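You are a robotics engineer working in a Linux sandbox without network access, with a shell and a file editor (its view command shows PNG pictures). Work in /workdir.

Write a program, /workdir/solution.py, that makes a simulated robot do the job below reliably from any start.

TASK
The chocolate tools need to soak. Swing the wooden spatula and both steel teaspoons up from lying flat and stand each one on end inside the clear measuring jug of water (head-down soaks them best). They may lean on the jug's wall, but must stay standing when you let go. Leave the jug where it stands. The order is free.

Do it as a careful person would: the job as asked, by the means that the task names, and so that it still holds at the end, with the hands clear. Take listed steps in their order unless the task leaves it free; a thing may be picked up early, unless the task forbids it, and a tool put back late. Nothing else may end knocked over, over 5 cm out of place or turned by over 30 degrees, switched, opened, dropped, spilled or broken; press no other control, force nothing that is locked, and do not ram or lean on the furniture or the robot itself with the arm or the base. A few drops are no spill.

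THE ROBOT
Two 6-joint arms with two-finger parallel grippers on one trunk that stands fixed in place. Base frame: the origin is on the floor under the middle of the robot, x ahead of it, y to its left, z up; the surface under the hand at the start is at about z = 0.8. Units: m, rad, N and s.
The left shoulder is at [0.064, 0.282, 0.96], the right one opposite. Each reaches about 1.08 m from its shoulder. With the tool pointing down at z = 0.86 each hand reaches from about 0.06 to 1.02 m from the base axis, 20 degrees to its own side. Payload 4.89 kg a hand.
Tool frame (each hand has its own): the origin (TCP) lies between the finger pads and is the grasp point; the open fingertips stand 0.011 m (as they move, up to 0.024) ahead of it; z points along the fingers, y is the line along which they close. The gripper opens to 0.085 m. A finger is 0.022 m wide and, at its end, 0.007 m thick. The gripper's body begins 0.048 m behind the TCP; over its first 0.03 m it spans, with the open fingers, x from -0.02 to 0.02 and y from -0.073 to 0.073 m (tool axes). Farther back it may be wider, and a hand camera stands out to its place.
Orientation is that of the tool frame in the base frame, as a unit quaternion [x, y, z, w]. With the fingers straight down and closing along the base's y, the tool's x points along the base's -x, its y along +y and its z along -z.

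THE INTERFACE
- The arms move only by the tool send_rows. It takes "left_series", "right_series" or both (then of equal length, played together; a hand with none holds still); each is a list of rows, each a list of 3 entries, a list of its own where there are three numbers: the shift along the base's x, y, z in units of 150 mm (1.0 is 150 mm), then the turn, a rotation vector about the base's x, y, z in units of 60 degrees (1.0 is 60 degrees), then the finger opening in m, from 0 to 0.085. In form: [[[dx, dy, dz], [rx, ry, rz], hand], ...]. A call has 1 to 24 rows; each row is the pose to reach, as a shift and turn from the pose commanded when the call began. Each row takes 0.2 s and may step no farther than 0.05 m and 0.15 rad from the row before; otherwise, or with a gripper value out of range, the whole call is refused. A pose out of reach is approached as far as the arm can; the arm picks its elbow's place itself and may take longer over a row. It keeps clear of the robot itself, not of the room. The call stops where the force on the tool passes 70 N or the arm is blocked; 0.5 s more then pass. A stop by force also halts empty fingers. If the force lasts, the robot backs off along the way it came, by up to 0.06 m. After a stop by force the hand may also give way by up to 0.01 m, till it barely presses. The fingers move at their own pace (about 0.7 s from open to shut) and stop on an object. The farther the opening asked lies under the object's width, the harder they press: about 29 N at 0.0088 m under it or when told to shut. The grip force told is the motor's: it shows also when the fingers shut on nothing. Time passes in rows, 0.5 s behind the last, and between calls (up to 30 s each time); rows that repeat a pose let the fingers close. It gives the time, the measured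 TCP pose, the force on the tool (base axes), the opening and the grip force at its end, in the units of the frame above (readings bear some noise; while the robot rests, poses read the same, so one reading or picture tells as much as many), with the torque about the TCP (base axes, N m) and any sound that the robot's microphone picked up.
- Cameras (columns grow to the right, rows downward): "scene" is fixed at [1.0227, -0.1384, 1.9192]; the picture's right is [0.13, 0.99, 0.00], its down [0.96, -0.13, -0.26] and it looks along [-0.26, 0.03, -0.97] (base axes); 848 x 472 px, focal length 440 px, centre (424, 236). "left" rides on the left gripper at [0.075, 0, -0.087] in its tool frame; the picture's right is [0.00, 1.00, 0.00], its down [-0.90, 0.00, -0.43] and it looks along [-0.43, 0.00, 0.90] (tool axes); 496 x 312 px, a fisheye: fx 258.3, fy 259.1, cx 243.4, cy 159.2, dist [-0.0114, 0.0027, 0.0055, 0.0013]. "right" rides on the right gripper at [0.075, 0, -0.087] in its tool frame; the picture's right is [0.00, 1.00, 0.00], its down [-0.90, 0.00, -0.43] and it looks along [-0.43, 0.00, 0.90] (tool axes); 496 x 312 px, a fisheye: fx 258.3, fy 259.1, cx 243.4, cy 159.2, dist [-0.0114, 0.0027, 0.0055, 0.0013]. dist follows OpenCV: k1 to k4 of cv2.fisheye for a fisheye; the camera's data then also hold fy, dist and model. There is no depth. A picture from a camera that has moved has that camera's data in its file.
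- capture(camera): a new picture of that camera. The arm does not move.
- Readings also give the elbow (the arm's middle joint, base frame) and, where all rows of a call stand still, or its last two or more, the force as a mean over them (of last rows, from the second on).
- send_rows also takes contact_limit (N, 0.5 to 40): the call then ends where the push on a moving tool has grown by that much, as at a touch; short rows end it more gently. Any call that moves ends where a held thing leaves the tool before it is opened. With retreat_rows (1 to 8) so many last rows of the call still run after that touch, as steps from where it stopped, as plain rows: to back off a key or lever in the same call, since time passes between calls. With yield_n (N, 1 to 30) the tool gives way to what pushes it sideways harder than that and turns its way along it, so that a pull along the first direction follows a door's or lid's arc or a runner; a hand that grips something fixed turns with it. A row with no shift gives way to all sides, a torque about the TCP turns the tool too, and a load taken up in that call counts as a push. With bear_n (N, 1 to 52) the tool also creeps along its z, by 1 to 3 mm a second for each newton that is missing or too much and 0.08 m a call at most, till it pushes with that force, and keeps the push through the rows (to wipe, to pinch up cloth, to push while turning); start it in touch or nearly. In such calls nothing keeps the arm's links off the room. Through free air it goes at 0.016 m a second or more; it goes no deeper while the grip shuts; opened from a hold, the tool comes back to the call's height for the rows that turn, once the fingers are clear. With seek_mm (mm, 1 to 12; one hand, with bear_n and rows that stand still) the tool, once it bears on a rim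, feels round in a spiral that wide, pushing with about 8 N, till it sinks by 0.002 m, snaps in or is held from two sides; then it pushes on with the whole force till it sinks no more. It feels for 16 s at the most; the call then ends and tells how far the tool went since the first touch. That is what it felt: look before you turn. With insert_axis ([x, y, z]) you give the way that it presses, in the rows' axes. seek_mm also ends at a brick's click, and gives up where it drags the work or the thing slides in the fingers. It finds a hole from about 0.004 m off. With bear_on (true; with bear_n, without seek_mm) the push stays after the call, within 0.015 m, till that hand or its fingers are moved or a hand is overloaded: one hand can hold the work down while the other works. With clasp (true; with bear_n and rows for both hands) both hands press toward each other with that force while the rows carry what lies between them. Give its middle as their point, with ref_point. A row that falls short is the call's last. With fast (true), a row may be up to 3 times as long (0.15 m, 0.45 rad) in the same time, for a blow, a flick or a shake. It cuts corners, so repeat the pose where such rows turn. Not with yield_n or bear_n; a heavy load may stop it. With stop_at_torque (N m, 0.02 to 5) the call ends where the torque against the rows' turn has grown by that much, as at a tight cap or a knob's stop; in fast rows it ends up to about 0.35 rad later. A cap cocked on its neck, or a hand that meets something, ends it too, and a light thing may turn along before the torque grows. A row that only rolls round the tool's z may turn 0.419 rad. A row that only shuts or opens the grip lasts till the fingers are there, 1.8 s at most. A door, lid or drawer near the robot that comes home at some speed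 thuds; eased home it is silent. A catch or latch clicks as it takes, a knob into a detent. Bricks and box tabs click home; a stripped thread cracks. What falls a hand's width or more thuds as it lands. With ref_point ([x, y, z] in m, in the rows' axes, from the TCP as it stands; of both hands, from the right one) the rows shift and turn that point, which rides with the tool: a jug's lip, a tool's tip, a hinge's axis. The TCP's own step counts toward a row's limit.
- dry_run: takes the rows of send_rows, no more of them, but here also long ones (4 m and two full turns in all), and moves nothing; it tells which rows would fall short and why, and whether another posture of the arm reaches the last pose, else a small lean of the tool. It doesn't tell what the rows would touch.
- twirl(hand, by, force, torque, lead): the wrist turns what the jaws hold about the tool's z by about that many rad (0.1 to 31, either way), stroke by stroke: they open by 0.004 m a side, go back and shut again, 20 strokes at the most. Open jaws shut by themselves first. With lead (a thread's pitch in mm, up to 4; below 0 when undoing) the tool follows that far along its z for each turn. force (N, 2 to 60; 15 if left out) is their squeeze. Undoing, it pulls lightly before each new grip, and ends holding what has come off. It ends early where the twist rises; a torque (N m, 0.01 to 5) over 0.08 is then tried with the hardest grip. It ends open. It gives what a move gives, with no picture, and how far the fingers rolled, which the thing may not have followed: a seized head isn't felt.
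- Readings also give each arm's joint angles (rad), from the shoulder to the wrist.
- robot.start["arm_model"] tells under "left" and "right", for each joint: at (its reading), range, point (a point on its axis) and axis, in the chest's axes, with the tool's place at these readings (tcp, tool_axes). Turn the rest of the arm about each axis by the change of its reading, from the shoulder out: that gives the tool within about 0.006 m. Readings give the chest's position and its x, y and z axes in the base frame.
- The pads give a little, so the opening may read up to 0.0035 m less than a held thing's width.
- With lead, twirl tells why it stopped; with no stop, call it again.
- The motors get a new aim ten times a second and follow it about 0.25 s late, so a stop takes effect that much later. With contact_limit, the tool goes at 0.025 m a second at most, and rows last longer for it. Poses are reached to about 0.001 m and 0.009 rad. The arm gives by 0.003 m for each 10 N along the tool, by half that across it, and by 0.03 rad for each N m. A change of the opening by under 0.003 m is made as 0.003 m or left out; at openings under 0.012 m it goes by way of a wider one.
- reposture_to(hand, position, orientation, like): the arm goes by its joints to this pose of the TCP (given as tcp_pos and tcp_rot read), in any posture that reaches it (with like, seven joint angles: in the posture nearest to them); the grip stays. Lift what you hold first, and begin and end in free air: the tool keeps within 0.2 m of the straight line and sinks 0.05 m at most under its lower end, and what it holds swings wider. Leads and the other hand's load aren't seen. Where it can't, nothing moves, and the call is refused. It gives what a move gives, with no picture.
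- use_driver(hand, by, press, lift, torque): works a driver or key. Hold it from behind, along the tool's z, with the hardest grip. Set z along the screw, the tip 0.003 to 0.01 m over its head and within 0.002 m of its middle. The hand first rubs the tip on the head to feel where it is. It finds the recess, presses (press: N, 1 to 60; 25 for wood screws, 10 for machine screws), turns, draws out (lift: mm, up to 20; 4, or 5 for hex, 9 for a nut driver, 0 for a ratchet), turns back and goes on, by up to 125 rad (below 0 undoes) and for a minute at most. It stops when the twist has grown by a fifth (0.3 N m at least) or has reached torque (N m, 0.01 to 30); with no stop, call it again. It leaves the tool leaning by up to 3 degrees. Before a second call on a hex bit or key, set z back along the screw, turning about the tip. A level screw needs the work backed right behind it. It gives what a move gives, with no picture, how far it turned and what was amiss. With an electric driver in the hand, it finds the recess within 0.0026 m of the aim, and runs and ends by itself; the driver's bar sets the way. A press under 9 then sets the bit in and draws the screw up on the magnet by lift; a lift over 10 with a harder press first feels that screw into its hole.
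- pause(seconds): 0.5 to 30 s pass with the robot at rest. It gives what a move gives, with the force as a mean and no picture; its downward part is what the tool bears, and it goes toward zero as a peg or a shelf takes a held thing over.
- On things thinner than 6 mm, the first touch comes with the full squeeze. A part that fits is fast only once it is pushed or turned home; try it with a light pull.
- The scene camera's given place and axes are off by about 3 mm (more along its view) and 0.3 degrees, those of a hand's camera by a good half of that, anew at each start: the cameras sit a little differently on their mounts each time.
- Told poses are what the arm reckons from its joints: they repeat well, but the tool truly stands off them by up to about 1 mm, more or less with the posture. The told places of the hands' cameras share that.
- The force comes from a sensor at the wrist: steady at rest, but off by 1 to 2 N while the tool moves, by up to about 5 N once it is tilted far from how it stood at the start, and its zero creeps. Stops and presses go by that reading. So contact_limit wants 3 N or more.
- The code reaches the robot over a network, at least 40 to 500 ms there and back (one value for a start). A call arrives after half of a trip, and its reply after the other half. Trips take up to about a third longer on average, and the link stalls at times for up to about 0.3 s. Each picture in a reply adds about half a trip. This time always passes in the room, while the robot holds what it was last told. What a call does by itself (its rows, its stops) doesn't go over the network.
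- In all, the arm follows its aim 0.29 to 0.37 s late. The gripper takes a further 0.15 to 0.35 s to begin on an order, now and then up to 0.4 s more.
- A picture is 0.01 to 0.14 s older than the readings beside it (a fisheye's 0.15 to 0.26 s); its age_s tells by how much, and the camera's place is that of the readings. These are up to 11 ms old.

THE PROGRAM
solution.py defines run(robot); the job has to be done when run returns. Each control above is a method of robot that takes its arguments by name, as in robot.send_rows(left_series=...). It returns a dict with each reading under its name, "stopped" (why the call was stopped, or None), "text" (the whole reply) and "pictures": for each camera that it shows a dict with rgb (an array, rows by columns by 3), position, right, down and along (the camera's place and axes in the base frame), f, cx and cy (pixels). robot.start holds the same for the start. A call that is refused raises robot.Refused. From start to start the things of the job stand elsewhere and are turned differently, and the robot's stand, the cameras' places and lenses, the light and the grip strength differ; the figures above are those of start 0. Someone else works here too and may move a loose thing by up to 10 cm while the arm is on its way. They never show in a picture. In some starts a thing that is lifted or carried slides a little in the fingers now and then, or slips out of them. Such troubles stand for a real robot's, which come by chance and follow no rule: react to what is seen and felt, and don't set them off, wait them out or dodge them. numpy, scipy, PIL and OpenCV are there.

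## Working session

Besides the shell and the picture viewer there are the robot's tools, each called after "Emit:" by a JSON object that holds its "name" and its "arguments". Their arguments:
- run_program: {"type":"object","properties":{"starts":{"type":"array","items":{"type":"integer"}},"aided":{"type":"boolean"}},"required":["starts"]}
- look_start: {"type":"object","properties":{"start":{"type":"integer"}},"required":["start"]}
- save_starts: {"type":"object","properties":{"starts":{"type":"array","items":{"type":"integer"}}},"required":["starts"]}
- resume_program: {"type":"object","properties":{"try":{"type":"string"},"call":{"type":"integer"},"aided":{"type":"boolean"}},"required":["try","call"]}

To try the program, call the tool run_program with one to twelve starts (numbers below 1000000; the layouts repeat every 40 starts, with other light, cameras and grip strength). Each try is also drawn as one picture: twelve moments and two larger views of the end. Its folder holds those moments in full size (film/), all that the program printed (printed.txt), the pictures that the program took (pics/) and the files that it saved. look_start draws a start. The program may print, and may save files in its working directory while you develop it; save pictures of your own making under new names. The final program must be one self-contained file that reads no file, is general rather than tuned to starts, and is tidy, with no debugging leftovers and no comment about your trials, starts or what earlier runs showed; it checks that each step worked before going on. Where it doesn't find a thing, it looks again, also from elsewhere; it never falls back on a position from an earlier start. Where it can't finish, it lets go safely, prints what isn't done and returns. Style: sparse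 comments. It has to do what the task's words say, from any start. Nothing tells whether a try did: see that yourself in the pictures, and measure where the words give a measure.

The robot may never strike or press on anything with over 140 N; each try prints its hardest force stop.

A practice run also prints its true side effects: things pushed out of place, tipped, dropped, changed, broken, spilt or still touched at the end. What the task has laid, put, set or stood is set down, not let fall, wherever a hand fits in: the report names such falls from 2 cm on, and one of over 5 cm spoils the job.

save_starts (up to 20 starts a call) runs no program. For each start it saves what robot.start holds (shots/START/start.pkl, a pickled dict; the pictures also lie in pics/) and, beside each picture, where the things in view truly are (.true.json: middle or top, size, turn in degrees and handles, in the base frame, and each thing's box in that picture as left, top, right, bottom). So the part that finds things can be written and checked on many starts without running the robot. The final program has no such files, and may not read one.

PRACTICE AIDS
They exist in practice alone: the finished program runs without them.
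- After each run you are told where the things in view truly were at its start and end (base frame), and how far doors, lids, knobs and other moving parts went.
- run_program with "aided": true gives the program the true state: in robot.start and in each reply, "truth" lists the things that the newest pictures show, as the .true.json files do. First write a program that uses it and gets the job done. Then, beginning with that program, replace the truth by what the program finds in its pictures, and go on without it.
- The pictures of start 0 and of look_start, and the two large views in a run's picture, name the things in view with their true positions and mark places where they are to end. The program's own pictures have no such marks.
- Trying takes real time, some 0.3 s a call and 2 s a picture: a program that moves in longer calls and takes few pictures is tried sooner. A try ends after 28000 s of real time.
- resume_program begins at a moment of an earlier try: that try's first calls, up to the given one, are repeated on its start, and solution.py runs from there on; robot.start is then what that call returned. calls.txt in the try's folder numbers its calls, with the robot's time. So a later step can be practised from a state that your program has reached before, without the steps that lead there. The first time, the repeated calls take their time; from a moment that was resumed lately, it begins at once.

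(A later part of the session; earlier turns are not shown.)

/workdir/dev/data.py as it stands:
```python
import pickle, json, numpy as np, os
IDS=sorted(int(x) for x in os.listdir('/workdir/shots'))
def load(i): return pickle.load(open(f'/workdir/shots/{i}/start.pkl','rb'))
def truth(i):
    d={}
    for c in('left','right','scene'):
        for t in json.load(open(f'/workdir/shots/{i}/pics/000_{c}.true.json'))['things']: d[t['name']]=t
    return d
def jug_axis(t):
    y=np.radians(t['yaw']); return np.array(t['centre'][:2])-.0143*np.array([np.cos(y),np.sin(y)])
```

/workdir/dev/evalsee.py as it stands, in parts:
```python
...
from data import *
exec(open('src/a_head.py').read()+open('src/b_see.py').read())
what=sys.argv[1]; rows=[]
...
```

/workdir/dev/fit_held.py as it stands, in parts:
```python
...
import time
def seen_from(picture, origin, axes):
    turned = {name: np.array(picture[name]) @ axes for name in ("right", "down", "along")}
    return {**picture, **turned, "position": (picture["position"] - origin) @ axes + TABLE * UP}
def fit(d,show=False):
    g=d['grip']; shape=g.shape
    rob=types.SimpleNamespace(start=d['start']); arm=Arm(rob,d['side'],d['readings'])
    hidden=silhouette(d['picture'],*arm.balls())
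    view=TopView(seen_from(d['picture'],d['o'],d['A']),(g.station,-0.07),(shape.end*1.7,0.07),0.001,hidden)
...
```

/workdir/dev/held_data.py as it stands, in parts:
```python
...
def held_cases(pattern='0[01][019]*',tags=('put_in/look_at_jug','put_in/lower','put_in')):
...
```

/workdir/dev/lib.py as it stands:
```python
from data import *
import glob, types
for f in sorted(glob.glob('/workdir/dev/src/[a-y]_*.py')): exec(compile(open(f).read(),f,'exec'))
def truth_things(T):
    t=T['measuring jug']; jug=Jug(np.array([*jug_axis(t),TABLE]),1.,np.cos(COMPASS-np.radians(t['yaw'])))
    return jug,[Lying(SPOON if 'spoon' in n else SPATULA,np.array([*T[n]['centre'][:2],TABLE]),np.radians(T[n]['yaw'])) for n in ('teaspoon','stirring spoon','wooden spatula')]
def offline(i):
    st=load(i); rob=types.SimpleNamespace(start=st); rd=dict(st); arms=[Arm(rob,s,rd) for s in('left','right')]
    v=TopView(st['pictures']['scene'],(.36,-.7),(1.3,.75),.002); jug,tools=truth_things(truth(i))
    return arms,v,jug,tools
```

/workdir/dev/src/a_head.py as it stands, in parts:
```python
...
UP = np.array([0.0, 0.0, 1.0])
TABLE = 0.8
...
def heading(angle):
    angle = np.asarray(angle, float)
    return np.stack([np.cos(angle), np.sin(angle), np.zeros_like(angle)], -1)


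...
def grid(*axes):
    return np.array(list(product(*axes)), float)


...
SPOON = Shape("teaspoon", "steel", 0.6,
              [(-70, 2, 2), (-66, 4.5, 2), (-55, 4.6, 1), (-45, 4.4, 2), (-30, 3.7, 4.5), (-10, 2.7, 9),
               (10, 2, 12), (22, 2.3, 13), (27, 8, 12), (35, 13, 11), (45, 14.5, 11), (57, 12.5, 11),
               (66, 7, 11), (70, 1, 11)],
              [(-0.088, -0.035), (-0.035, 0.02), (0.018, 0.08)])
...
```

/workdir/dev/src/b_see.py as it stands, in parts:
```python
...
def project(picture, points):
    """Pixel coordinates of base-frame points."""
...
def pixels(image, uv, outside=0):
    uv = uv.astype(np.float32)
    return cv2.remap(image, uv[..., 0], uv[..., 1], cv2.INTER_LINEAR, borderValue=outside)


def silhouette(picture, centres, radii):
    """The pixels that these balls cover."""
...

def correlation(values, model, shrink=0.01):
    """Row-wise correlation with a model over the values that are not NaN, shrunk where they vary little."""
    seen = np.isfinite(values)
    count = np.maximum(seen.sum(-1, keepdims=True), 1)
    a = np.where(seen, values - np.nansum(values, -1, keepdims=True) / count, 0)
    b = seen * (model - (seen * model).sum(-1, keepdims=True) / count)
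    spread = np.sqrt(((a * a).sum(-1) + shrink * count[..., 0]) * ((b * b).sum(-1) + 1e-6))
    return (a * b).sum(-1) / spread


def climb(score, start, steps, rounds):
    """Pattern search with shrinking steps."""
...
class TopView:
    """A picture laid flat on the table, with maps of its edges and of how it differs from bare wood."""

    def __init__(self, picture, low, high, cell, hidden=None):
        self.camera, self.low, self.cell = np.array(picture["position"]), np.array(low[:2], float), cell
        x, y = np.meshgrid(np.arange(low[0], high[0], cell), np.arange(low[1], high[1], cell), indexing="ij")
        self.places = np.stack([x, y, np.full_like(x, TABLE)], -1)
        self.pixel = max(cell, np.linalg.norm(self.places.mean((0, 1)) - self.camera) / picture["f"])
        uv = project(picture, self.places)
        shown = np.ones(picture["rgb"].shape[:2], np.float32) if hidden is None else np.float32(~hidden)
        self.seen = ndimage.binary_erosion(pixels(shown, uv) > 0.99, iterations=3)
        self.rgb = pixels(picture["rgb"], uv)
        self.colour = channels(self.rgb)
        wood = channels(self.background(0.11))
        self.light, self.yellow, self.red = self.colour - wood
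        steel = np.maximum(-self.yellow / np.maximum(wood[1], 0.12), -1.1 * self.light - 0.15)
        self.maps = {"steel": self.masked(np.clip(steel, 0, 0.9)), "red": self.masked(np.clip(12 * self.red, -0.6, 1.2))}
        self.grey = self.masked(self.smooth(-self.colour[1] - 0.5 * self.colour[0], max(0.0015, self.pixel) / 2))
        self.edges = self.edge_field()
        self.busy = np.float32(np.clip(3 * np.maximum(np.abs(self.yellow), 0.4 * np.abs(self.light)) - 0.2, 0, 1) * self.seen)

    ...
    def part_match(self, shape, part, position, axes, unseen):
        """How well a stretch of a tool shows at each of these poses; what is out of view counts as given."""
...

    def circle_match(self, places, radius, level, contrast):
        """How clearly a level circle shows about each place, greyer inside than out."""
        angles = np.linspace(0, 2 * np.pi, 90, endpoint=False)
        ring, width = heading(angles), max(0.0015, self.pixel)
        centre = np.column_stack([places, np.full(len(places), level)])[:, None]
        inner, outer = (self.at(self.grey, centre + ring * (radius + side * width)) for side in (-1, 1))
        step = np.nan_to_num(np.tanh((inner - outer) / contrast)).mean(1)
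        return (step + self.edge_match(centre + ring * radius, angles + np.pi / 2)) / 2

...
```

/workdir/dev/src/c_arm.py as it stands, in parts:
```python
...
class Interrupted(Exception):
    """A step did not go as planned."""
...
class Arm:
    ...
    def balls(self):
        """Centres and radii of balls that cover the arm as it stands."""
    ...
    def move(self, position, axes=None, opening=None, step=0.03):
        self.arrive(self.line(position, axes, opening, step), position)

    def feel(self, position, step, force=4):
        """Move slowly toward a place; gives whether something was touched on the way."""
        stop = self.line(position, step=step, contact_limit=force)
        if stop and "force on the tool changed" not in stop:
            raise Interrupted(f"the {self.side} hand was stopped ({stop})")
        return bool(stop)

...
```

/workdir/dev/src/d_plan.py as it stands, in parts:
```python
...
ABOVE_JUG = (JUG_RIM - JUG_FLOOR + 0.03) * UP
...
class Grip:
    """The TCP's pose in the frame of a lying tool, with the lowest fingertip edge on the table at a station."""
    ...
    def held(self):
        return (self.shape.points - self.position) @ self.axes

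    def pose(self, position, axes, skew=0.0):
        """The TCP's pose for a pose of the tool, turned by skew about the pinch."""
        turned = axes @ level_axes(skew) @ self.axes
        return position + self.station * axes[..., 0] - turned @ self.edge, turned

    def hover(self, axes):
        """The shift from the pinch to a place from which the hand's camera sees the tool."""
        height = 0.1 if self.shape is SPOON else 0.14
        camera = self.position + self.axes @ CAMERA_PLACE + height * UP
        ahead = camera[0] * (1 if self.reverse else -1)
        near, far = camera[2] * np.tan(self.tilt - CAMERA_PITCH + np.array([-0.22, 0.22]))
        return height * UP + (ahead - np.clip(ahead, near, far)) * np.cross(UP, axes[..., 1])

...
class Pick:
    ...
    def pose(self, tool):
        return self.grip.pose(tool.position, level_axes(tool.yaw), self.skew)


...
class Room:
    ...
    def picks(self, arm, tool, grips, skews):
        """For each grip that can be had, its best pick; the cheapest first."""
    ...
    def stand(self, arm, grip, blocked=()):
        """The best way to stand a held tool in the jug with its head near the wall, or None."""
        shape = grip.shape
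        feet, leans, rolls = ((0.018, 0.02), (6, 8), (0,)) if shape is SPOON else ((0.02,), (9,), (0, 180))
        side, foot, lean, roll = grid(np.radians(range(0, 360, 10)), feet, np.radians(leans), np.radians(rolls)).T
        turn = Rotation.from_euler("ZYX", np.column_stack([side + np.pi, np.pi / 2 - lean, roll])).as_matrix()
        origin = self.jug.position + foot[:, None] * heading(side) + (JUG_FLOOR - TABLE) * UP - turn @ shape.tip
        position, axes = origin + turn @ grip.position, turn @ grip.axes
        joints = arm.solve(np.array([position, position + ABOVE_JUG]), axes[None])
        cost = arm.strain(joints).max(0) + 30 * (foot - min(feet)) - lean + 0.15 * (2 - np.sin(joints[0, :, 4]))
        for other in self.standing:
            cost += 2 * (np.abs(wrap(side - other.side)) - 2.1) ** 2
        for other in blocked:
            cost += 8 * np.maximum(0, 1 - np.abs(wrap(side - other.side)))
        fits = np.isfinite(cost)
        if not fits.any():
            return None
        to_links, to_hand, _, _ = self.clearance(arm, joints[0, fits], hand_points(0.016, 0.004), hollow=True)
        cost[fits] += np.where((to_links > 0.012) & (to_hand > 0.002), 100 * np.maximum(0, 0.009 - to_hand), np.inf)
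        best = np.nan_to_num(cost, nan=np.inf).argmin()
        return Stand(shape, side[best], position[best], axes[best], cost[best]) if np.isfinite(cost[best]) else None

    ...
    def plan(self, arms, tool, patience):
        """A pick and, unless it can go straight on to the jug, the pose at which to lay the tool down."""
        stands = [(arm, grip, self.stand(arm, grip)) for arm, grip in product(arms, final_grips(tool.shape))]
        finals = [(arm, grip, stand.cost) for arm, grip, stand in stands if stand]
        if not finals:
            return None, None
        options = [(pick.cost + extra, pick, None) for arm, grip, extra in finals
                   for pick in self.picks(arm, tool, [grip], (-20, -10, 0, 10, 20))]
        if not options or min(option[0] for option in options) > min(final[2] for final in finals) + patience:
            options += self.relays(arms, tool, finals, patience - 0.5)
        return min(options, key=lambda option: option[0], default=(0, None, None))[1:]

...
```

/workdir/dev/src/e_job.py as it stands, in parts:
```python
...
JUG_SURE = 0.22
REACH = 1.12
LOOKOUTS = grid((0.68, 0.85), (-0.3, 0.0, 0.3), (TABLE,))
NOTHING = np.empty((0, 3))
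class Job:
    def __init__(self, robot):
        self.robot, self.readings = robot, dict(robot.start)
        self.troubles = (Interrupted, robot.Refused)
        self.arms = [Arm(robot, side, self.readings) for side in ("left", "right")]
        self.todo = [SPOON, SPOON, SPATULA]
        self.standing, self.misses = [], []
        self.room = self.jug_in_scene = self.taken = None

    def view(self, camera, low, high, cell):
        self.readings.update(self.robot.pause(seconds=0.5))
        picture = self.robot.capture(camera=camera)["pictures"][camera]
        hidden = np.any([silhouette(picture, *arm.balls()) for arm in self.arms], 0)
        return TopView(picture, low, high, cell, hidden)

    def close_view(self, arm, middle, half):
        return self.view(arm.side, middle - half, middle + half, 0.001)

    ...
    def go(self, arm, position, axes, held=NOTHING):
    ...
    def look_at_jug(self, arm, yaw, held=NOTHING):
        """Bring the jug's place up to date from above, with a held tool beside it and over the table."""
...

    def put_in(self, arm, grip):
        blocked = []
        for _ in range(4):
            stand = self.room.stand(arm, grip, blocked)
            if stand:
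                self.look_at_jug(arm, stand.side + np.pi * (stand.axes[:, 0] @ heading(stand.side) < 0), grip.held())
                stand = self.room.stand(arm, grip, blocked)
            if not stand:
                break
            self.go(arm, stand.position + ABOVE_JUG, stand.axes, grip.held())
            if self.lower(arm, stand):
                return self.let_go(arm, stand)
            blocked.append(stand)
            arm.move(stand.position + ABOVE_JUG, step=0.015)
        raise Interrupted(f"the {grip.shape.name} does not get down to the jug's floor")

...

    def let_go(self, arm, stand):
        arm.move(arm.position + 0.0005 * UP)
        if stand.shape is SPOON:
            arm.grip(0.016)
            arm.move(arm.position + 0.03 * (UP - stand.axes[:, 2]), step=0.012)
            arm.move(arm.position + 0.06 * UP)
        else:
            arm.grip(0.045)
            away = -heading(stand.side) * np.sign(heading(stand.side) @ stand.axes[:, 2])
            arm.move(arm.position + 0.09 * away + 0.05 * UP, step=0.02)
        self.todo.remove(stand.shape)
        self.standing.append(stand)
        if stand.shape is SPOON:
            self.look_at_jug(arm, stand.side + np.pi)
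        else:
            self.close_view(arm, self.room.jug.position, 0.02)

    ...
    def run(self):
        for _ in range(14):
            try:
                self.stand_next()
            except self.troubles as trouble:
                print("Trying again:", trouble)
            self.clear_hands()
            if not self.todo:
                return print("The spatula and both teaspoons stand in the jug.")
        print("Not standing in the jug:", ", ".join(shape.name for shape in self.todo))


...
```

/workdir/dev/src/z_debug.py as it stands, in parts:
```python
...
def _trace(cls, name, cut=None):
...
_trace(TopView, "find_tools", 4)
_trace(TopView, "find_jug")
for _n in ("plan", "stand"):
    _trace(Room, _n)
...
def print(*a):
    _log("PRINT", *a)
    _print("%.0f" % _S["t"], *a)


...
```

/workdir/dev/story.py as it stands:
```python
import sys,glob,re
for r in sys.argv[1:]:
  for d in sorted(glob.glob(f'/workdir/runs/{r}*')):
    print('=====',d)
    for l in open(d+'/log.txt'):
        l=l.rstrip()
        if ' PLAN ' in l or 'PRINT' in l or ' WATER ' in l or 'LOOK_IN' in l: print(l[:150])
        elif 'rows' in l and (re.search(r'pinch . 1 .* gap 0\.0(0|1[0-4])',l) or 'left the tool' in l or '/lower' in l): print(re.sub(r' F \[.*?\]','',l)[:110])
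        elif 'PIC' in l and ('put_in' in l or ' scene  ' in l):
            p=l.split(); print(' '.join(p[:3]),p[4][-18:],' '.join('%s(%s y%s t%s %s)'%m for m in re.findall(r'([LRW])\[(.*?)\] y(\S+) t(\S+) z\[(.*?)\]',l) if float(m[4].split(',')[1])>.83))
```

```bash
cd /workdir; python dev/story.py 011_start1 011_start2 011_start4 011_start6 | cut -c1-230
```

```text
===== /workdir/runs/011_start1
  10.3 PLAN [pick(left u-0.030 tilt48 rev1 skew-50 c2.29), teaspoon(0.784 0.440 y260 s1.00)] 1.5s
  42.9   rows pick_up/pinch l 1 [1.091, 0.1992, 0.8302] gap 0.0029
  57.6 PLAN [pick(left u-0.033 tilt56 rev0 skew0 c0.00), None] 0.0s
  66.4 PLAN [pick(left u-0.033 tilt56 rev0 skew0 c0.00), None] 0.0s
  80.8   rows pick_up/pinch l 1 [0.7933, 0.4827, 0.823] gap 0.0075
  83.4   rows pick_up/pinch l 3 [0.7939, 0.4832, 0.9226] gap 0.0 stopped in row 3 (left hand): the held thing 
  83.4 PRINT Trying again: the left hand did not arrive (stopped in row 3 (left hand): the held thing left the tool; the commanded pose is now the mea
  89.4 PLAN [pick(right u-0.012 tilt-15 rev0 skew10 c0.31), teaspoon(0.784 -0.200 y120 s1.00)] 1.6s
 114.2   rows pick_up/pinch r 1 [0.9553, -0.155, 0.8262] gap 0.0072
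 127.9 PLAN [pick(right u-0.033 tilt56 rev0 skew0 c0.00), None] 0.0s
 132.3 PLAN [pick(right u-0.033 tilt56 rev0 skew0 c0.00), None] 0.0s
 146.9   rows pick_up/pinch r 1 [0.8033, -0.2422, 0.8225] gap 0.0081
155.2 PIC 10 put_in/look_at_jug R(0.778, -0.055, 1.052 y-155 t68 0.983, 1.121)
 163.7   rows put_in/lower r 8 [0.8028, 0.0348, 0.942] gap 0.0075
 168.6   rows put_in/lower r 24 [0.8026, 0.0353, 0.9196] gap 0.0029 TOUCH
169.7 PIC 11 put_in/lower R(0.814, 0.034, 0.872 y-115 t101 0.801, 0.944)
 169.7 WATER 0.677 0.0s
178.3 PIC 12 let_go/look_at_jug R(0.817, 0.048, 0.868 y-111 t111 0.8, 0.937)
 184.0 PLAN [pick(left u-0.033 tilt56 rev0 skew0 c0.00), None] 0.0s
 203.3   rows pick_up/pinch l 1 [0.7755, 0.5101, 0.823] gap 0.0075
 206.1   rows pick_up/pinch l 3 [0.7746, 0.5113, 0.9226] gap 0.0 stopped in row 3 (left hand): the held thing 
 206.1 PRINT Trying again: the left hand did not arrive (stopped in row 3 (left hand): the held thing left the tool; the commanded pose is now the mea
 212.0 PLAN [pick(left u-0.033 tilt56 rev0 skew0 c0.00), None] 0.0s
 232.6   rows pick_up/pinch l 1 [0.749, 0.5501, 0.8229] gap 0.0088
243.8 PIC 17 put_in/look_at_jug L(0.712, 0.073, 1.049 y80 t107 0.98, 1.118) R(0.817, 0.048, 0.868 y-111 t111 0.8, 0.937)
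 252.4   rows put_in/lower l 8 [0.7843, 0.0142, 0.9415] gap 0.0085
 257.1   rows put_in/lower l 23 [0.7841, 0.015, 0.9182] gap 0.0085 TOUCH
258.2 PIC 18 put_in/lower L(0.782, 0.001, 0.874 y-94 t89 0.804, 0.944) R(0.817, 0.047, 0.868 y-111 t111 0.8, 0.937)
 258.2 WATER 0.536 0.0s
266.9 PIC 19 let_go/look_at_jug L(0.786, 0.032, 0.855 y-98 t48 0.798, 0.913) R(0.817, 0.047, 0.868 y-111 t111 0.8, 0.937)
 273.9 PLAN [pick(left u-0.035 tilt50 rev0 skew0 c0.00), None] 0.0s
 294.3   rows pick_up/pinch l 1 [0.7037, 0.3179, 0.824] gap 0.012
305.9 PIC 22 put_in/look_at_jug L(0.786, 0.032, 0.855 y-98 t48 0.798, 0.913) R(0.817, 0.047, 0.868 y-111 t111 0.8, 0.937) W(0.809, 0.117, 1.107 y139 t59 0.977, 1.237)
 315.3   rows put_in/lower l 8 [0.732, 0.0748, 1.0139] gap 0.012
 319.8   rows put_in/lower l 24 [0.7323, 0.0748, 0.9937] gap 0.012 TOUCH
320.9 PIC 23 put_in/lower L(0.786, 0.032, 0.855 y-98 t48 0.798, 0.913) R(0.817, 0.047, 0.868 y-111 t111 0.8, 0.937) W(0.752, 0.058, 0.951 y-37 t99 0.803, 1.099)
 320.9 WATER 0.508 0.0s
326.5 PIC 24 put_in/let_go L(0.786, 0.032, 0.855 y-98 t48 0.798, 0.913) R(0.817, 0.047, 0.868 y-111 t111 0.8, 0.937) W(0.746, 0.06, 0.949 y-34 t102 0.802, 1.097)
 330.3 PRINT The spatula and both teaspoons stand in the jug.
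330.3 PIC 25 L[0.786, L(0.786, 0.032, 0.855 y-98 t48 0.798, 0.913) R(0.817, 0.047, 0.868 y-111 t111 0.8, 0.937) W(0.746, 0.06, 0.949 y-34 t102 0.802, 1.097)
===== /workdir/runs/011_start2
   9.3 PLAN [pick(right u-0.012 tilt48 rev1 skew-40 c1.13), teaspoon(0.738 -0.360 y240 s1.00)] 4.6s
  41.3   rows pick_up/pinch r 1 [1.0124, -0.1591, 0.8245] gap 0.0031
  56.9 PLAN [pick(right u-0.033 tilt56 rev0 skew0 c0.00), None] 0.0s
  66.1 PLAN [pick(right u-0.033 tilt51 rev0 skew-10 c0.07), None] 0.0s
  81.4   rows pick_up/pinch r 1 [0.7534, -0.3211, 0.8235] gap 0.0081
  84.5   rows pick_up/pinch r 3 [0.7533, -0.3201, 0.924] gap 0.0 stopped in row 3 (right hand): the held thing
  84.5 PRINT Trying again: the right hand did not arrive (stopped in row 3 (right hand): the held thing left the tool; the commanded pose is now the m
  92.4 PLAN [pick(right u-0.033 tilt56 rev0 skew-10 c0.07), None] 0.0s
 115.0   rows pick_up/pinch r 1 [0.7592, -0.3117, 0.8225] gap 0.0029
122.6 PIC 8 put_in/look_at_jug R(0.674, -0.168, 1.054 y-138 t100 0.984, 1.123)
 131.7   rows put_in/lower r 8 [0.6963, -0.0724, 0.9416] gap 0.0029
 136.7   rows put_in/lower r 23 [0.6967, -0.0722, 0.9186] gap 0.0029 TOUCH
137.9 PIC 9 put_in/lower R(0.707, -0.073, 0.873 y-100 t100 0.802, 0.944)
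 137.9 WATER 0.647 0.0s
147.0 PIC 10 let_go/look_at_jug R(0.671, -0.064, 0.864 y-33 t111 0.798, 0.931)
 152.5 PLAN [pick(left u-0.003 tilt-25 rev1 skew0 c0.20), teaspoon(0.736 0.360 y280 s1.00)] 1.1s
 176.9   rows pick_up/pinch l 1 [0.968, 0.1519, 0.8268] gap 0.0065
 192.6 PLAN [pick(left u-0.033 tilt56 rev0 skew0 c0.00), None] 0.1s
 212.7   rows pick_up/pinch l 1 [0.7314, 0.4054, 0.8228] gap 0.0081
225.0 PIC 14 put_in/look_at_jug L(0.606, -0.032, 1.055 y80 t68 0.987, 1.122) R(0.671, -0.064, 0.864 y-33 t111 0.798, 0.931)
 234.0   rows put_in/lower l 8 [0.678, -0.0938, 0.942] gap 0.0081
 239.3   rows put_in/lower l 24 [0.6777, -0.094, 0.9172] gap 0.0081 TOUCH
240.5 PIC 15 put_in/lower L(0.675, -0.107, 0.874 y85 t87 0.803, 0.944) R(0.671, -0.064, 0.864 y-33 t111 0.798, 0.931)
 240.5 WATER 0.376 0.0s
250.1 PIC 16 let_go/look_at_jug L(0.674, -0.115, 0.872 y80 t80 0.802, 0.943) R(0.671, -0.064, 0.864 y-33 t111 0.798, 0.931)
 257.2 PLAN [pick(left u-0.035 tilt50 rev0 skew0 c0.00), None] 0.1s
 282.1   rows pick_up/pinch l 1 [0.7071, 0.1923, 0.824] gap 0.012
291.4 PIC 19 put_in/look_at_jug L(0.674, -0.115, 0.872 y80 t80 0.802, 0.943) R(0.671, -0.064, 0.864 y-33 t111 0.798, 0.931) W(0.704, 0.007, 1.106 y140 t62 0.971, 1.241)
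 301.4   rows put_in/lower l 8 [0.6265, -0.0363, 1.0162] gap 0.0117 TOUCH
308.6 PIC 20 put_in/look_at_jug L(0.683, -0.117, 0.873 y106 t81 0.802, 0.943) R(0.682, -0.07, 0.854 y-34 t138 0.801, 0.906) W(0.633, -0.007, 1.104 y-170 t70 0.961, 1.247)
 317.9   rows put_in/lower l 8 [0.6146, -0.0936, 1.0373] gap 0.0117 TOUCH
326.2 PIC 21 put_in/look_at_jug L(0.699, -0.11, 0.871 y170 t86 0.8, 0.943) R(0.678, -0.077, 0.853 y-24 t139 0.801, 0.905) W(0.602, -0.038, 1.102 y89 t68 0.961, 1.244)
 335.9   rows put_in/lower l 8 [0.6811, -0.009, 1.0258] gap 0.0117 TOUCH
343.1 PIC 22 put_in/look_at_jug L(0.699, -0.11, 0.871 y169 t86 0.8, 0.943) R(0.681, -0.072, 0.854 y-29 t138 0.801, 0.906) W(0.694, 0.017, 1.103 y140 t66 0.964, 1.243)
 352.0   rows put_in/lower l 8 [0.7041, -0.1009, 1.0365] gap 0.0117 TOUCH
 354.6 PRINT Trying again: the spatula does not get down to the jug's floor
 378.9 PLAN [pick(left u-0.035 tilt50 rev0 skew0 c0.00), None] 0.0s
 403.6   rows pick_up/pinch l 1 [0.7126, 0.1991, 0.824] gap 0.012
 405.0   rows pick_up/pinch l 3 [0.7126, 0.1992, 0.8541] gap 0.0 stopped in row 3 (left hand): the held thing 
 405.0 PRINT Trying again: the left hand did not arrive (stopped in row 3 (left hand): the held thing left the tool; the commanded pose is now the mea
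 417.5 PLAN [pick(left u-0.035 tilt50 rev0 skew0 c0.00), None] 0.0s
 442.1   rows pick_up/pinch l 1 [0.7111, 0.1994, 0.8239] gap 0.012
451.3 PIC 27 put_in/look_at_jug L(0.713, -0.099, 0.869 y-131 t88 0.799, 0.938) R(0.68, -0.071, 0.854 y-29 t137 0.801, 0.908) W(0.704, 0.004, 1.107 y140 t65 0.968, 1.246)
 461.2   rows put_in/lower l 8 [0.6263, -0.0362, 1.0149] gap 0.0117
 462.5   rows put_in/lower l 24 [0.6258, -0.0359, 1.0147] gap 0.0117 TOUCH
463.7 PIC 28 put_in/lower L(0.713, -0.098, 0.868 y-129 t89 0.799, 0.938) R(0.681, -0.071, 0.854 y-29 t138 0.801, 0.906) W(0.651, -0.055, 0.975 y-40 t109 0.832, 1.119)
 463.7 WATER 0.248 0.0s
469.8 PIC 29 put_in/let_go L(0.71, -0.085, 0.863 y-110 t119 0.799, 0.928) R(0.682, -0.07, 0.854 y-28 t137 0.801, 0.908) W(0.648, -0.056, 0.932 y-46 t118 0.796, 1.067)
 474.2 PRINT The spatula and both teaspoons stand in the jug.
474.2 PIC 30 L[0.71, L(0.71, -0.085, 0.863 y-110 t119 0.799, 0.928) R(0.682, -0.07, 0.854 y-28 t137 0.801, 0.908) W(0.648, -0.056, 0.932 y-46 t118 0.796, 1.067)
===== /workdir/runs/011_start4
   9.1 PLAN [pick(right u-0.033 tilt56 rev0 skew0 c0.02), None] 0.0s
  36.2   rows pick_up/pinch r 1 [0.9546, -0.2387, 0.8231] gap 0.008
  37.7   rows pick_up/pinch r 3 [0.9544, -0.2388, 0.8528] gap 0.0 stopped in row 3 (right hand): the held thin
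  37.7 PRINT Trying again: the right hand did not arrive (stopped in row 3 (right hand): the held thing left the tool; the commanded pose is now the m
  47.5 PLAN [pick(left u-0.033 tilt56 rev0 skew0 c0.00), None] 0.0s
  72.4   rows pick_up/pinch l 1 [0.7988, 0.1847, 0.8224] gap 0.008
  73.9   rows pick_up/pinch l 3 [0.7994, 0.1844, 0.8521] gap 0.0 stopped in row 3 (left hand): the held thing 
  73.9 PRINT Trying again: the left hand did not arrive (stopped in row 3 (left hand): the held thing left the tool; the commanded pose is now the mea
  83.5 PLAN [pick(left u-0.033 tilt56 rev0 skew0 c0.00), None] 0.0s
 108.0   rows pick_up/pinch l 1 [0.7966, 0.1855, 0.8225] gap 0.008
 109.8   rows pick_up/pinch l 3 [0.7967, 0.1855, 0.8523] gap 0.0 stopped in row 3 (left hand): the held thing 
 109.8 PRINT Trying again: the left hand did not arrive (stopped in row 3 (left hand): the held thing left the tool; the commanded pose is now the mea
 119.3 PLAN [pick(right u-0.033 tilt56 rev0 skew0 c0.02), None] 0.0s
 143.4   rows pick_up/pinch r 1 [0.954, -0.24, 0.8227] gap 0.008
 146.5   rows pick_up/pinch r 3 [0.9532, -0.2406, 0.9221] gap 0.0 stopped in row 3 (right hand): the held thin
 146.5 PRINT Trying again: the right hand did not arrive (stopped in row 3 (right hand): the held thing left the tool; the commanded pose is now the m
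 154.6 PLAN [pick(left u-0.033 tilt56 rev0 skew0 c0.00), None] 0.0s
 179.7   rows pick_up/pinch l 1 [0.7958, 0.1923, 0.8223] gap 0.008
191.8 PIC 12 put_in/look_at_jug L(0.712, -0.057, 1.049 y127 t98 0.979, 1.119)
 201.2   rows put_in/lower l 8 [0.7149, -0.153, 0.9416] gap 0.0028
 205.7   rows put_in/lower l 23 [0.7154, -0.1534, 0.9218] gap 0.0028 TOUCH
207.0 PIC 13 put_in/lower L(0.729, -0.157, 0.873 y86 t99 0.802, 0.944)
 207.0 WATER 0.604 0.0s
216.8 PIC 14 let_go/look_at_jug L(0.688, -0.143, 0.863 y-1 t97 0.797, 0.928)
 223.6 PLAN [pick(right u-0.033 tilt56 rev0 skew0 c0.02), None] 0.0s
 247.7   rows pick_up/pinch r 1 [0.9309, -0.2527, 0.823] gap 0.008
261.6 PIC 17 put_in/look_at_jug L(0.688, -0.143, 0.863 y-1 t97 0.797, 0.928) R(0.778, -0.178, 1.053 y-89 t67 0.986, 1.12)
 270.9   rows put_in/lower r 8 [0.7013, -0.1271, 0.9423] gap 0.008
 275.8   rows put_in/lower r 24 [0.701, -0.1269, 0.9197] gap 0.008 TOUCH
277.1 PIC 18 put_in/lower L(0.688, -0.143, 0.863 y-1 t97 0.797, 0.928) R(0.701, -0.115, 0.873 y-90 t86 0.803, 0.944)
 277.1 WATER 0.618 0.0s
286.7 PIC 19 let_go/look_at_jug L(0.688, -0.143, 0.863 y-1 t97 0.797, 0.928) R(0.701, -0.107, 0.872 y-91 t80 0.802, 0.942)
 293.7 PLAN [pick(left u-0.035 tilt50 rev0 skew0 c0.00), None] 0.0s
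 315.4   rows pick_up/pinch l 1 [0.6569, 0.1921, 0.8237] gap 0.012
 317.0   rows pick_up/pinch l 3 [0.6571, 0.1922, 0.8536] gap 0.0 stopped in row 3 (left hand): the held thing 
 317.0 PRINT Trying again: the left hand did not arrive (stopped in row 3 (left hand): the held thing left the tool; the commanded pose is now the mea
 325.6 PLAN [pick(left u-0.035 tilt50 rev0 skew0 c0.00), None] 0.0s
 346.8   rows pick_up/pinch l 1 [0.6595, 0.1941, 0.8239] gap 0.012
355.4 PIC 24 put_in/look_at_jug L(0.688, -0.143, 0.863 y-1 t97 0.797, 0.928) R(0.701, -0.107, 0.872 y-91 t80 0.802, 0.942) W(0.628, -0.094, 1.108 y-150 t58 0.978, 1.238)
 365.5   rows put_in/lower l 8 [0.6409, -0.1796, 1.021] gap 0.0116 TOUCH
373.1 PIC 25 put_in/look_at_jug L(0.69, -0.155, 0.855 y-21 t136 0.801, 0.909) R(0.701, -0.107, 0.872 y-91 t80 0.802, 0.942) W(0.691, -0.057, 1.108 y159 t63 0.972, 1.244)
 383.0   rows put_in/lower l 8 [0.6338, -0.1206, 1.0267] gap 0.0116 TOUCH
391.0 PIC 26 put_in/look_at_jug L(0.69, -0.155, 0.855 y-21 t136 0.802, 0.909) R(0.725, -0.114, 0.87 y-166 t86 0.799, 0.941) W(0.618, -0.109, 1.106 y90 t68 0.965, 1.247)
 400.5   rows put_in/lower l 8 [0.6986, -0.1748, 1.0198] gap 0.0116
 405.2   rows put_in/lower l 24 [0.6984, -0.1757, 0.9994] gap 0.0116 TOUCH
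406.5 PIC 27 put_in/lower L(0.691, -0.154, 0.855 y-21 t136 0.802, 0.909) R(0.725, -0.114, 0.87 y-166 t85 0.799, 0.941) W(0.699, -0.188, 0.952 y82 t87 0.804, 1.101)
 406.5 WATER 0.262 0.0s
413.4 PIC 28 put_in/let_go L(0.691, -0.154, 0.855 y-21 t136 0.801, 0.909) R(0.725, -0.114, 0.87 y-166 t85 0.799, 0.941) W(0.7, -0.195, 0.952 y89 t84 0.803, 1.1)
 419.2 PRINT The spatula and both teaspoons stand in the jug.
419.2 PIC 29 L[0.691, L(0.691, -0.154, 0.855 y-21 t136 0.801, 0.909) R(0.725, -0.114, 0.87 y-166 t85 0.799, 0.941) W(0.7, -0.195, 0.952 y89 t84 0.803, 1.1)
===== /workdir/runs/011_start6
   9.9 PLAN [pick(right u-0.033 tilt56 rev0 skew20 c0.25), None] 0.1s
  39.8   rows pick_up/pinch r 1 [0.9844, -0.1648, 0.8249] gap 0.0029
52.6 PIC 4 put_in/look_at_jug R(0.609, -0.262, 1.052 y172 t97 0.984, 1.119)
  62.6   rows put_in/lower r 8 [0.651, -0.176, 0.942] gap 0.0023
  67.2   rows put_in/lower r 24 [0.651, -0.1762, 0.9241] gap 0.0023 TOUCH
68.6 PIC 5 put_in/lower R(0.66, -0.172, 0.873 y142 t99 0.802, 0.944)
  68.6 WATER 0.551 0.0s
80.5 PIC 6 let_go/look_at_jug R(0.663, -0.196, 0.866 y115 t121 0.801, 0.93)
  86.6 PLAN [pick(left u-0.033 tilt51 rev0 skew10 c0.65), None] 0.0s
 113.0   rows pick_up/pinch l 1 [0.9539, 0.1826, 0.8239] gap 0.0081
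128.5 PIC 9 put_in/look_at_jug L(0.574, -0.118, 1.05 y53 t97 0.983, 1.117) R(0.663, -0.196, 0.866 y115 t121 0.801, 0.93)
 138.7   rows put_in/lower l 8 [0.6261, -0.2016, 0.9396] gap 0.0023
 143.1   rows put_in/lower l 23 [0.6259, -0.2016, 0.9209] gap 0.0023 TOUCH
144.6 PIC 10 put_in/lower L(0.625, -0.214, 0.873 y26 t99 0.801, 0.944) R(0.663, -0.196, 0.865 y116 t122 0.801, 0.929)
 144.6 WATER 0.513 0.0s
156.0 PIC 11 let_go/look_at_jug L(0.622, -0.17, 0.864 y-64 t110 0.798, 0.931) R(0.663, -0.196, 0.865 y116 t122 0.801, 0.929)
 164.4 PLAN [pick(left u-0.035 tilt50 rev0 skew0 c0.00), None] 0.0s
 187.9   rows pick_up/pinch l 1 [0.5692, 0.1497, 0.8239] gap 0.012
198.9 PIC 14 put_in/look_at_jug L(0.622, -0.17, 0.864 y-64 t110 0.798, 0.931) R(0.663, -0.196, 0.865 y116 t122 0.801, 0.929) W(0.67, -0.102, 1.106 y131 t59 0.976, 1.236)
 209.7   rows put_in/lower l 8 [0.5906, -0.1297, 1.0198] gap 0.0116 TOUCH
217.6 PIC 15 put_in/look_at_jug L(0.619, -0.186, 0.856 y-59 t136 0.801, 0.91) R(0.667, -0.196, 0.866 y119 t120 0.802, 0.93) W(0.601, -0.101, 1.103 y-179 t68 0.962, 1.245)
 228.6   rows put_in/lower l 8 [0.5665, -0.1806, 1.0143] gap 0.0116
 234.7   rows put_in/lower l 24 [0.5662, -0.1812, 0.9866] gap 0.0116 TOUCH
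236.2 PIC 16 put_in/lower L(0.621, -0.181, 0.856 y-70 t130 0.798, 0.914) R(0.67, -0.194, 0.866 y116 t120 0.801, 0.931) W(0.598, -0.181, 0.944 y2 t109 0.801, 1.088)
 236.2 WATER 0.578 0.0s
244.0 PIC 17 put_in/let_go L(0.621, -0.181, 0.856 y-70 t130 0.798, 0.914) R(0.671, -0.194, 0.866 y115 t120 0.801, 0.932) W(0.588, -0.181, 0.938 y1 t116 0.8, 1.076)
 250.0 PRINT The spatula and both teaspoons stand in the jug.
250.0 PIC 18 L[0.621, L(0.621, -0.181, 0.856 y-70 t130 0.798, 0.914) R(0.671, -0.194, 0.866 y115 t120 0.801, 0.932) W(0.588, -0.181, 0.938 y1 t116 0.8, 1.076)
```

```bash
cd /workdir/dev; cat > tops.py <<'E'
from lib import *
from PIL import Image
import sys
ims=[]
for r in sorted(glob.glob('/workdir/runs/'+sys.argv[1]+'*')):
    for f in sorted(glob.glob(r+'/c*.pkl')):
        d=pickle.load(open(f,'rb'))
        if not d['tag'].endswith(sys.argv[2]): continue
        p=d['picture']; u,v=project(p,np.array([*jug_axis(d['truth']['J']),.9])).astype(int)
        im=cv2.getRectSubPix(p['rgb'],(170,170),(float(u),float(v))); im=cv2.resize(im,(300,300),interpolation=cv2.INTER_CUBIC)
        cv2.putText(im,f[18:-4],(3,13),0,.45,(255,0,0),1); ims.append(im)
while len(ims)%6: ims.append(ims[0]*0)
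Image.fromarray(np.vstack([np.hstack(ims[i:i+6]) for i in range(0,len(ims),6)])).save('z.png')
E
python tops.py 011 let_go/look_at_jug
```

```text
(no output)
```

View /workdir/dev/z.png

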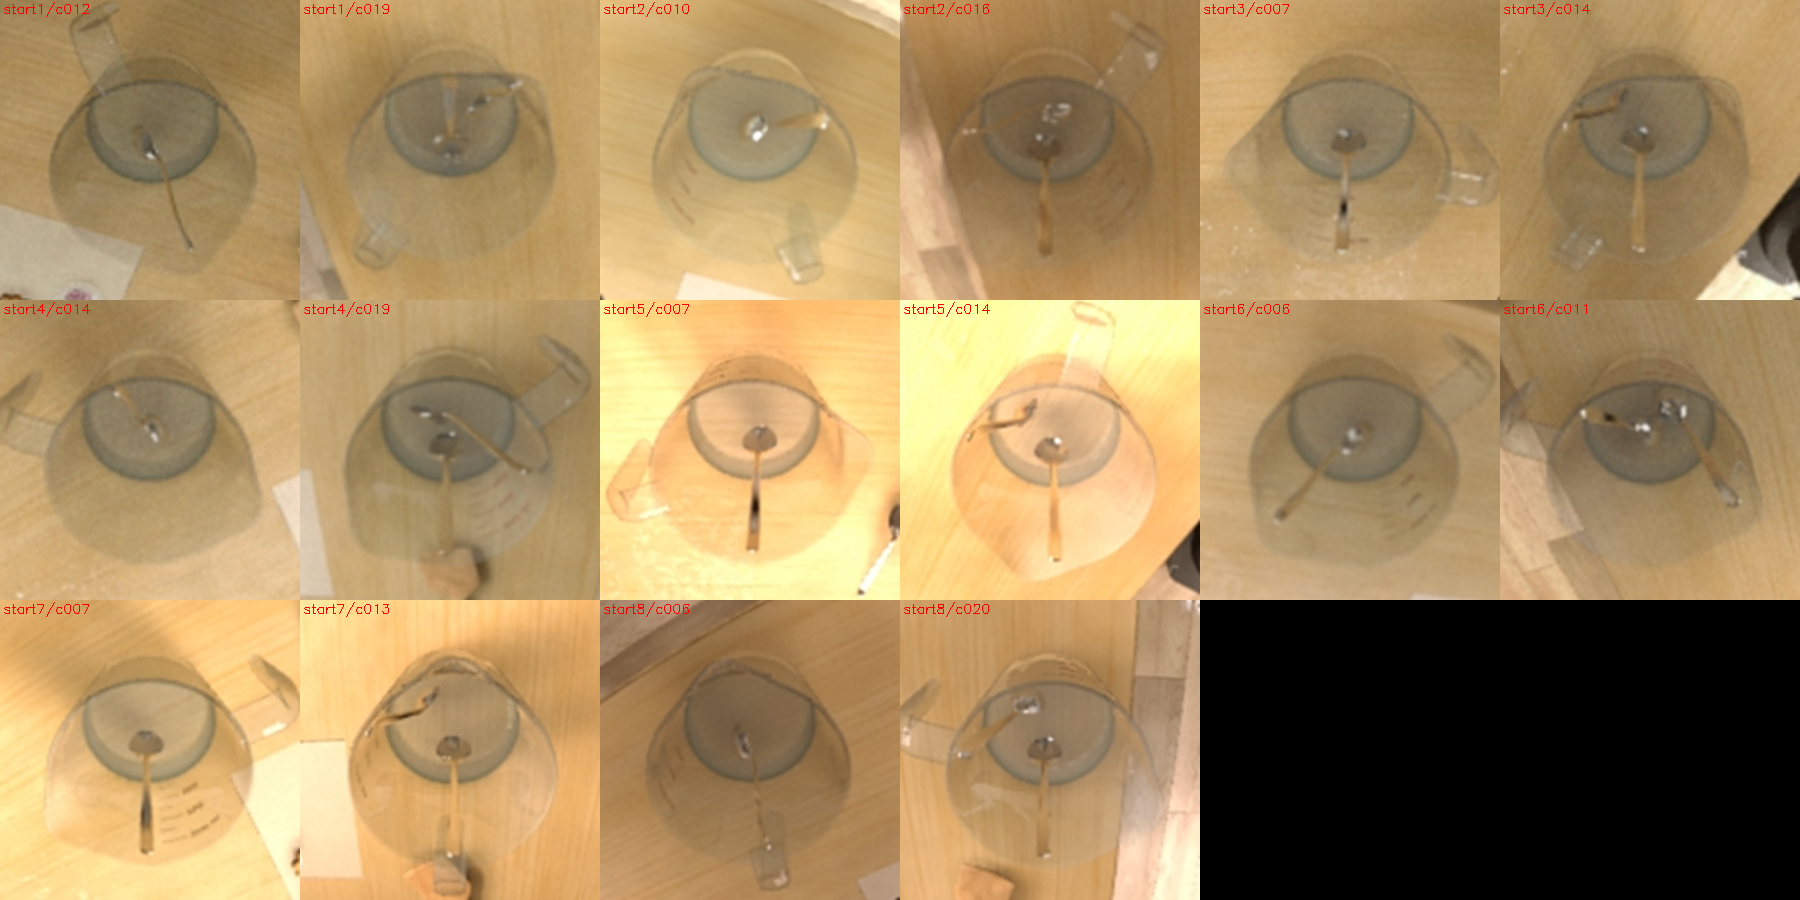

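```bash
cd /workdir/dev; cp -r src src_v2; python - <<'E'
import re
def sub(f,a,b,n=1):
    s=open('src/'+f).read(); assert s.count(a)>=1,(f,a); assert n!=1 or s.count(a)==1,(f,a); open('src/'+f,'w').write(s.replace(a,b))
sub('b_see.py','''def correlation(''','''def seen_from(picture, origin, axes):
    """The picture as if a tool at this pose lay flat at the origin of the table."""
    turned = {name: np.array(picture[name]) @ axes for name in ("right", "down", "along")}
    return {**picture, **turned, "position": (picture["position"] - origin) @ axes + TABLE * UP}


def correlation(''')
sub('b_see.py','''    def __init__(self, picture, low, high, cell, hidden=None):
        self.camera, self.low, self.cell = np.array(picture["position"]), np.array(low[:2], float), cell
''','''    def __init__(self, picture, low, high, cell):
        self.picture, self.low, self.cell = picture, np.array(low[:2], float), cell
        self.camera = np.array(picture["position"])
''')
sub('b_see.py','''        shown = np.ones(picture["rgb"].shape[:2], np.float32) if hidden is None else np.float32(~hidden)
        self.seen = ndimage.binary_erosion(pixels(shown, uv) > 0.99, iterations=3)
''','''        self.seen = ndimage.binary_erosion(pixels(np.float32(~picture["hidden"]), uv) > 0.99, iterations=3)
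''')
sub('b_see.py','''    def circle_match(''','''    def find_slip(self, shape, station):
        """How far a tool that should lie at the origin has slid toward its head and pivoted about a station."""
        def score(trials):
            slide, pivot, yaw = trials.T
            axes = Rotation.from_euler("ZY", np.column_stack([yaw, pivot])).as_matrix()
            position = [station, 0, TABLE] + (slide - station)[:, None] * axes[..., 0]
            match = self.part_match(shape, shape.parts[-1], position, axes, 0.2)
            return match - 2000 * slide ** 2 - 0.3 * np.abs(pivot) - 5 * yaw ** 2

        trials = grid((0,), np.radians(range(-6, 19)), np.radians((-2, 0, 2)))
        return climb(score, trials[score(trials).argmax()], (0.004, 0.02, 0.02), 4)[0][:2]

    def circle_match(''')
sub('d_plan.py','''    def hover(self, axes):''','''    def as_seen(self, picture, position, axes):
        """The grip as the hand's camera shows it, with the TCP at this pose."""
        turned = axes @ self.axes.T
        picture = seen_from(picture, position - turned @ self.position, turned)
        view = TopView(picture, (self.station, -0.07), (1.7 * self.shape.end, 0.07), 0.001)
        slide, pivot = view.find_slip(self.shape, self.station)
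        return Grip(self.shape, self.station - slide, self.tilt + pivot)

    def hover(self, axes):''')
sub('d_plan.py','''        feet, leans, rolls = ((0.018, 0.02), (6, 8), (0,)) if shape is SPOON else ((0.02,), (9,), (0, 180))
''','''        feet, leans, rolls = ((0.018, 0.014, 0.01), (8, 6), (0,)) if shape is SPOON else ((0.024,), (9,), (0, 180))
''')
sub('d_plan.py','30 * (foot - min(feet))','30 * (feet[0] - foot)')
sub('d_plan.py','''        options = [(pick.cost + extra, pick, None) for arm, grip, extra in finals
                   for pick in self.picks(arm, tool, [grip], (-20, -10, 0, 10, 20))]
''','''        skews = (0,) if tool.shape is SPOON else (-20, -10, 0, 10, 20)
        options = [(pick.cost + extra, pick, None) for arm, grip, extra in finals
                   for pick in self.picks(arm, tool, [grip], skews)]
''')
sub('e_job.py','''        hidden = np.any([silhouette(picture, *arm.balls()) for arm in self.arms], 0)
        return TopView(picture, low, high, cell, hidden)
''','''        hidden = np.any([silhouette(picture, *arm.balls()) for arm in self.arms], 0)
        return TopView({**picture, "hidden": hidden}, low, high, cell)
''')
s=open('src/e_job.py').read()
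a=s.index('    def put_in('); b=s.index('    def let_go(')
s=s[:a]+'''    def check_hold(self, arm, shape):
        """A teaspoon that has rolled onto its faces between the pads would topple when let go."""
        if not arm.holds:
            raise Interrupted(f"lost the {shape.name}")
        if arm.gap < ROLLED_GAP and self.rolls < 8:
            self.rolls += 1
            raise Interrupted(f"the {shape.name} has rolled in the fingers")

    def put_in(self, arm, taken):
        grip, blocked = taken, []
        for _ in range(4):
            self.check_hold(arm, grip.shape)
            stand = self.room.stand(arm, grip, blocked)
            if stand:
                yaw = stand.side + np.pi * (stand.axes[:, 0] @ heading(stand.side) < 0)
                picture = self.look_at_jug(arm, yaw, grip.held()).picture
                self.check_hold(arm, grip.shape)
                grip = taken.as_seen(picture, arm.position, arm.axes)
                stand = self.room.stand(arm, grip, blocked)
            if not stand:
                break
            self.go(arm, stand.position + ABOVE_JUG, stand.axes, grip.held())
            self.check_hold(arm, grip.shape)
            if self.lower(arm, stand):
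                self.check_hold(arm, grip.shape)
                return self.let_go(arm, stand)
            blocked.append(stand)
            arm.move(stand.position + ABOVE_JUG, step=0.015)
        raise Interrupted(f"the {grip.shape.name} does not get down to the jug's floor")

    def lower(self, arm, stand):
        """Lower the held tool; gives whether it now rests on the floor with the jug's water round it."""
        if arm.feel(stand.position + 0.016 * UP, 0.02) or not arm.feel(stand.position - 0.014 * UP, 0.0013, 3):
            return False
        jug = self.room.jug
        view = self.close_view(arm, jug.position, 0.2)
        return arm.position[2] < stand.position[2] + 0.013 and self.water(view, jug) > 0.12

    def water(self, view, jug):
        return climb(view.water_match, jug.position[:2], (0.005, 0.005), 4)[1]

'''+s[b:]
s=s.replace('REACH = 1.12\n','ROLLED_GAP = 0.0042\nREACH = 1.12\n').replace('''        self.room = self.jug_in_scene = self.taken = None
''','''        self.room = self.jug_in_scene = self.taken = None
        self.rolls = 0
''').replace('range(14)','range(30)')
open('src/e_job.py','w').write(s)
sub('z_debug.py','_trace(TopView, "find_jug")','_trace(TopView, "find_jug")\n_trace(TopView, "find_slip")')
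s=open('story.py').read().replace("' WATER ' in l","' WATER ' in l or 'FIND_SLIP' in l"); open('story.py','w').write(s)
s=open('lib.py').read().replace("v=TopView(st['pictures']['scene'],","v=TopView({**st['pictures']['scene'],'hidden':np.zeros(st['pictures']['scene']['rgb'].shape[:2],bool)},"); open('lib.py','w').write(s)
E
./build.sh; cat evalplan.py; cat > t4.py <<'E'
from held_data import *
for d in held_cases('011*',('put_in/look_at_jug',)):
    rob=types.SimpleNamespace(start=d['start']); arm=Arm(rob,d['side'],d['readings'])
    g=d['grip']; g2=g.as_seen({**d['picture'],'hidden':silhouette(d['picture'],*arm.balls())},d['p'],d['R'])
    tip=lambda g:(g.shape.tip-g.position)@g.axes
    print(d['file'],d['key'],d['gap'],'true',(d['dtip']*1000).round(0),'est',(g.axes@(tip(g2)-tip(g))*1000).round(0),'tilt %.1f st %.3f'%(np.degrees(g2.tilt),g2.station))
E
export OMP_NUM_THREADS=1 OPENBLAS_NUM_THREADS=1; python t4.py
```

```text
1239 ../solution.py
from lib import *
import time,sys
ids=[int(a) for a in sys.argv[1:]] or range(20)
for i in ids:
    arms,v,jug,tools=offline(i)
    t=time.time(); room=Room(v,jug,[],tools); 
    print(i,'jug',jug.position[:2].round(2),'front %.2f'%room.front)
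    for tool in tools:
        room=Room(v,jug,[],[tool]+[o for o in tools if o is not tool]); t=time.time()
        pick,spot=room.plan(arms,tool,0.9)
        s='   %-8s %s yaw %4.0f  '%(tool.shape.name,tool.position[:2].round(2),np.degrees(tool.yaw))
        if pick is None: print(s,'NONE',round(time.time()-t,1)); continue
        s+='cost %.2f %-5s u %.3f tilt %3.0f rev %d skew %3.0f'%(pick.cost,pick.arm.side,pick.grip.station,np.degrees(pick.grip.tilt),pick.grip.reverse,np.degrees(pick.skew))
        if spot: s+=' -> spot %s %4.0f'%(spot.position[:2].round(2),np.degrees(spot.yaw))
        else:
            st=room.stand(pick.arm,pick.grip); s+=' stand side %.0f cost %.2f'%(np.degrees(st.side),st.cost)
        print(s,'%.1fs'%(time.time()-t))
011_start1/c010.pkl R 0.0075 true [-1. -0. -4.] est [ 0.  0. -6.] tilt 59.3 st -0.033
011_start1/c017.pkl L 0.0085 true [ -3.   0. -24.] est [ -1.   0. -35.] tilt 75.0 st -0.035
011_start1/c022.pkl W 0.012 true [-0.  0. -0.] est [-2.  0.  6.] tilt 48.2 st -0.033
011_start2/c008.pkl R 0.0029 true [ -7.   4. -24.] est [-0.  0. -7.] tilt 59.8 st -0.032
011_start2/c014.pkl L 0.0081 true [-5. -0. -6.] est [ 0.  0. -7.] tilt 60.1 st -0.033
011_start2/c019.pkl W 0.0117 true [ -1.  -0. -10.] est [-3.  0. -5.] tilt 51.5 st -0.032
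011_start2/c020.pkl W 0.0117 true [ -4.  -0. -35.] est [ -5.   0. -30.] tilt 59.7 st -0.032
011_start2/c021.pkl W 0.0117 true [  5.  -0. -22.] est [  2.   0. -16.] tilt 54.9 st -0.037
011_start2/c022.pkl W 0.0117 true [  8.  -0. -11.] est [0. 0. 8.] tilt 47.6 st -0.036
011_start2/c027.pkl W 0.0117 true [ -3.  -1. -19.] est [ -5.   0. -13.] tilt 54.2 st -0.030
011_start3/c005.pkl L 0.0081 true [-1. -1. -0.] est [0. 0. 0.] tilt 56.0 st -0.033
011_start3/c012.pkl R 0.0075 true [-2.  0. -2.] est [ 0.  0. -0.] tilt 56.2 st -0.033
011_start3/c020.pkl W 0.012 true [-3. -0.  1.] est [-1.  0.  2.] tilt 49.4 st -0.035
011_start4/c012.pkl L 0.0028 true [ -4.  -2. -31.] est [ -1.   0. -15.] tilt 64.2 st -0.032
011_start4/c017.pkl R 0.008 true [-2. -0. -3.] est [-2.  0. -2.] tilt 57.0 st -0.031
011_start4/c024.pkl W 0.012 true [-2. -1.  0.] est [-2.  0.  2.] tilt 49.3 st -0.033
011_start4/c025.pkl W 0.0116 true [-2. -1. -9.] est [-3.  0. -6.] tilt 52.0 st -0.032
011_start4/c026.pkl W 0.0116 true [ -3.   0. -27.] est [ -3.   0. -24.] tilt 57.7 st -0.033
011_start5/c005.pkl L 0.0085 true [ 1. -1. -0.] est [ 1.  0. -0.] tilt 56.0 st -0.034
011_start5/c012.pkl R 0.0085 true [ 1.  1. -0.] est [-1.  0. -2.] tilt 56.9 st -0.032
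011_start5/c017.pkl W 0.0121 true [ 3.  0. -2.] est [-1.  0. -0.] tilt 50.0 st -0.034
011_start6/c004.pkl R 0.0029 true [ -5.  -3. -28.] est [0. 0. 0.] tilt 55.9 st -0.033
011_start6/c009.pkl L 0.0023 true [ -5.  -3. -37.] est [  2.   0. -14.] tilt 58.8 st -0.034
011_start6/c014.pkl W 0.012 true [ 1.  0. -1.] est [0. 0. 3.] tilt 49.2 st -0.035
011_start6/c015.pkl W 0.0116 true [ -1.  -0. -30.] est [ -4.   0. -28.] tilt 59.0 st -0.032
011_start7/c005.pkl R 0.008 true [-1. -0. -0.] est [ 0.  0. -1.] tilt 56.4 st -0.033
011_start7/c011.pkl L 0.008 true [-3. -0. -3.] est [-4.  0. -1.] tilt 56.7 st -0.029
011_start7/c016.pkl W 0.0121 true [ 2. -0. -1.] est [-1.  0.  0.] tilt 50.0 st -0.034
011_start8/c004.pkl L 0.0027 true [ -8.   3. -30.] est [-0.  0.  1.] tilt 50.7 st -0.033
011_start8/c018.pkl R 0.0081 true [ 0. -1.  0.] est [-1.  0. -1.] tilt 56.8 st -0.032
011_start8/c023.pkl W 0.012 true [ 1.  0. -5.] est [-2.  0. -5.] tilt 51.4 st -0.033
```

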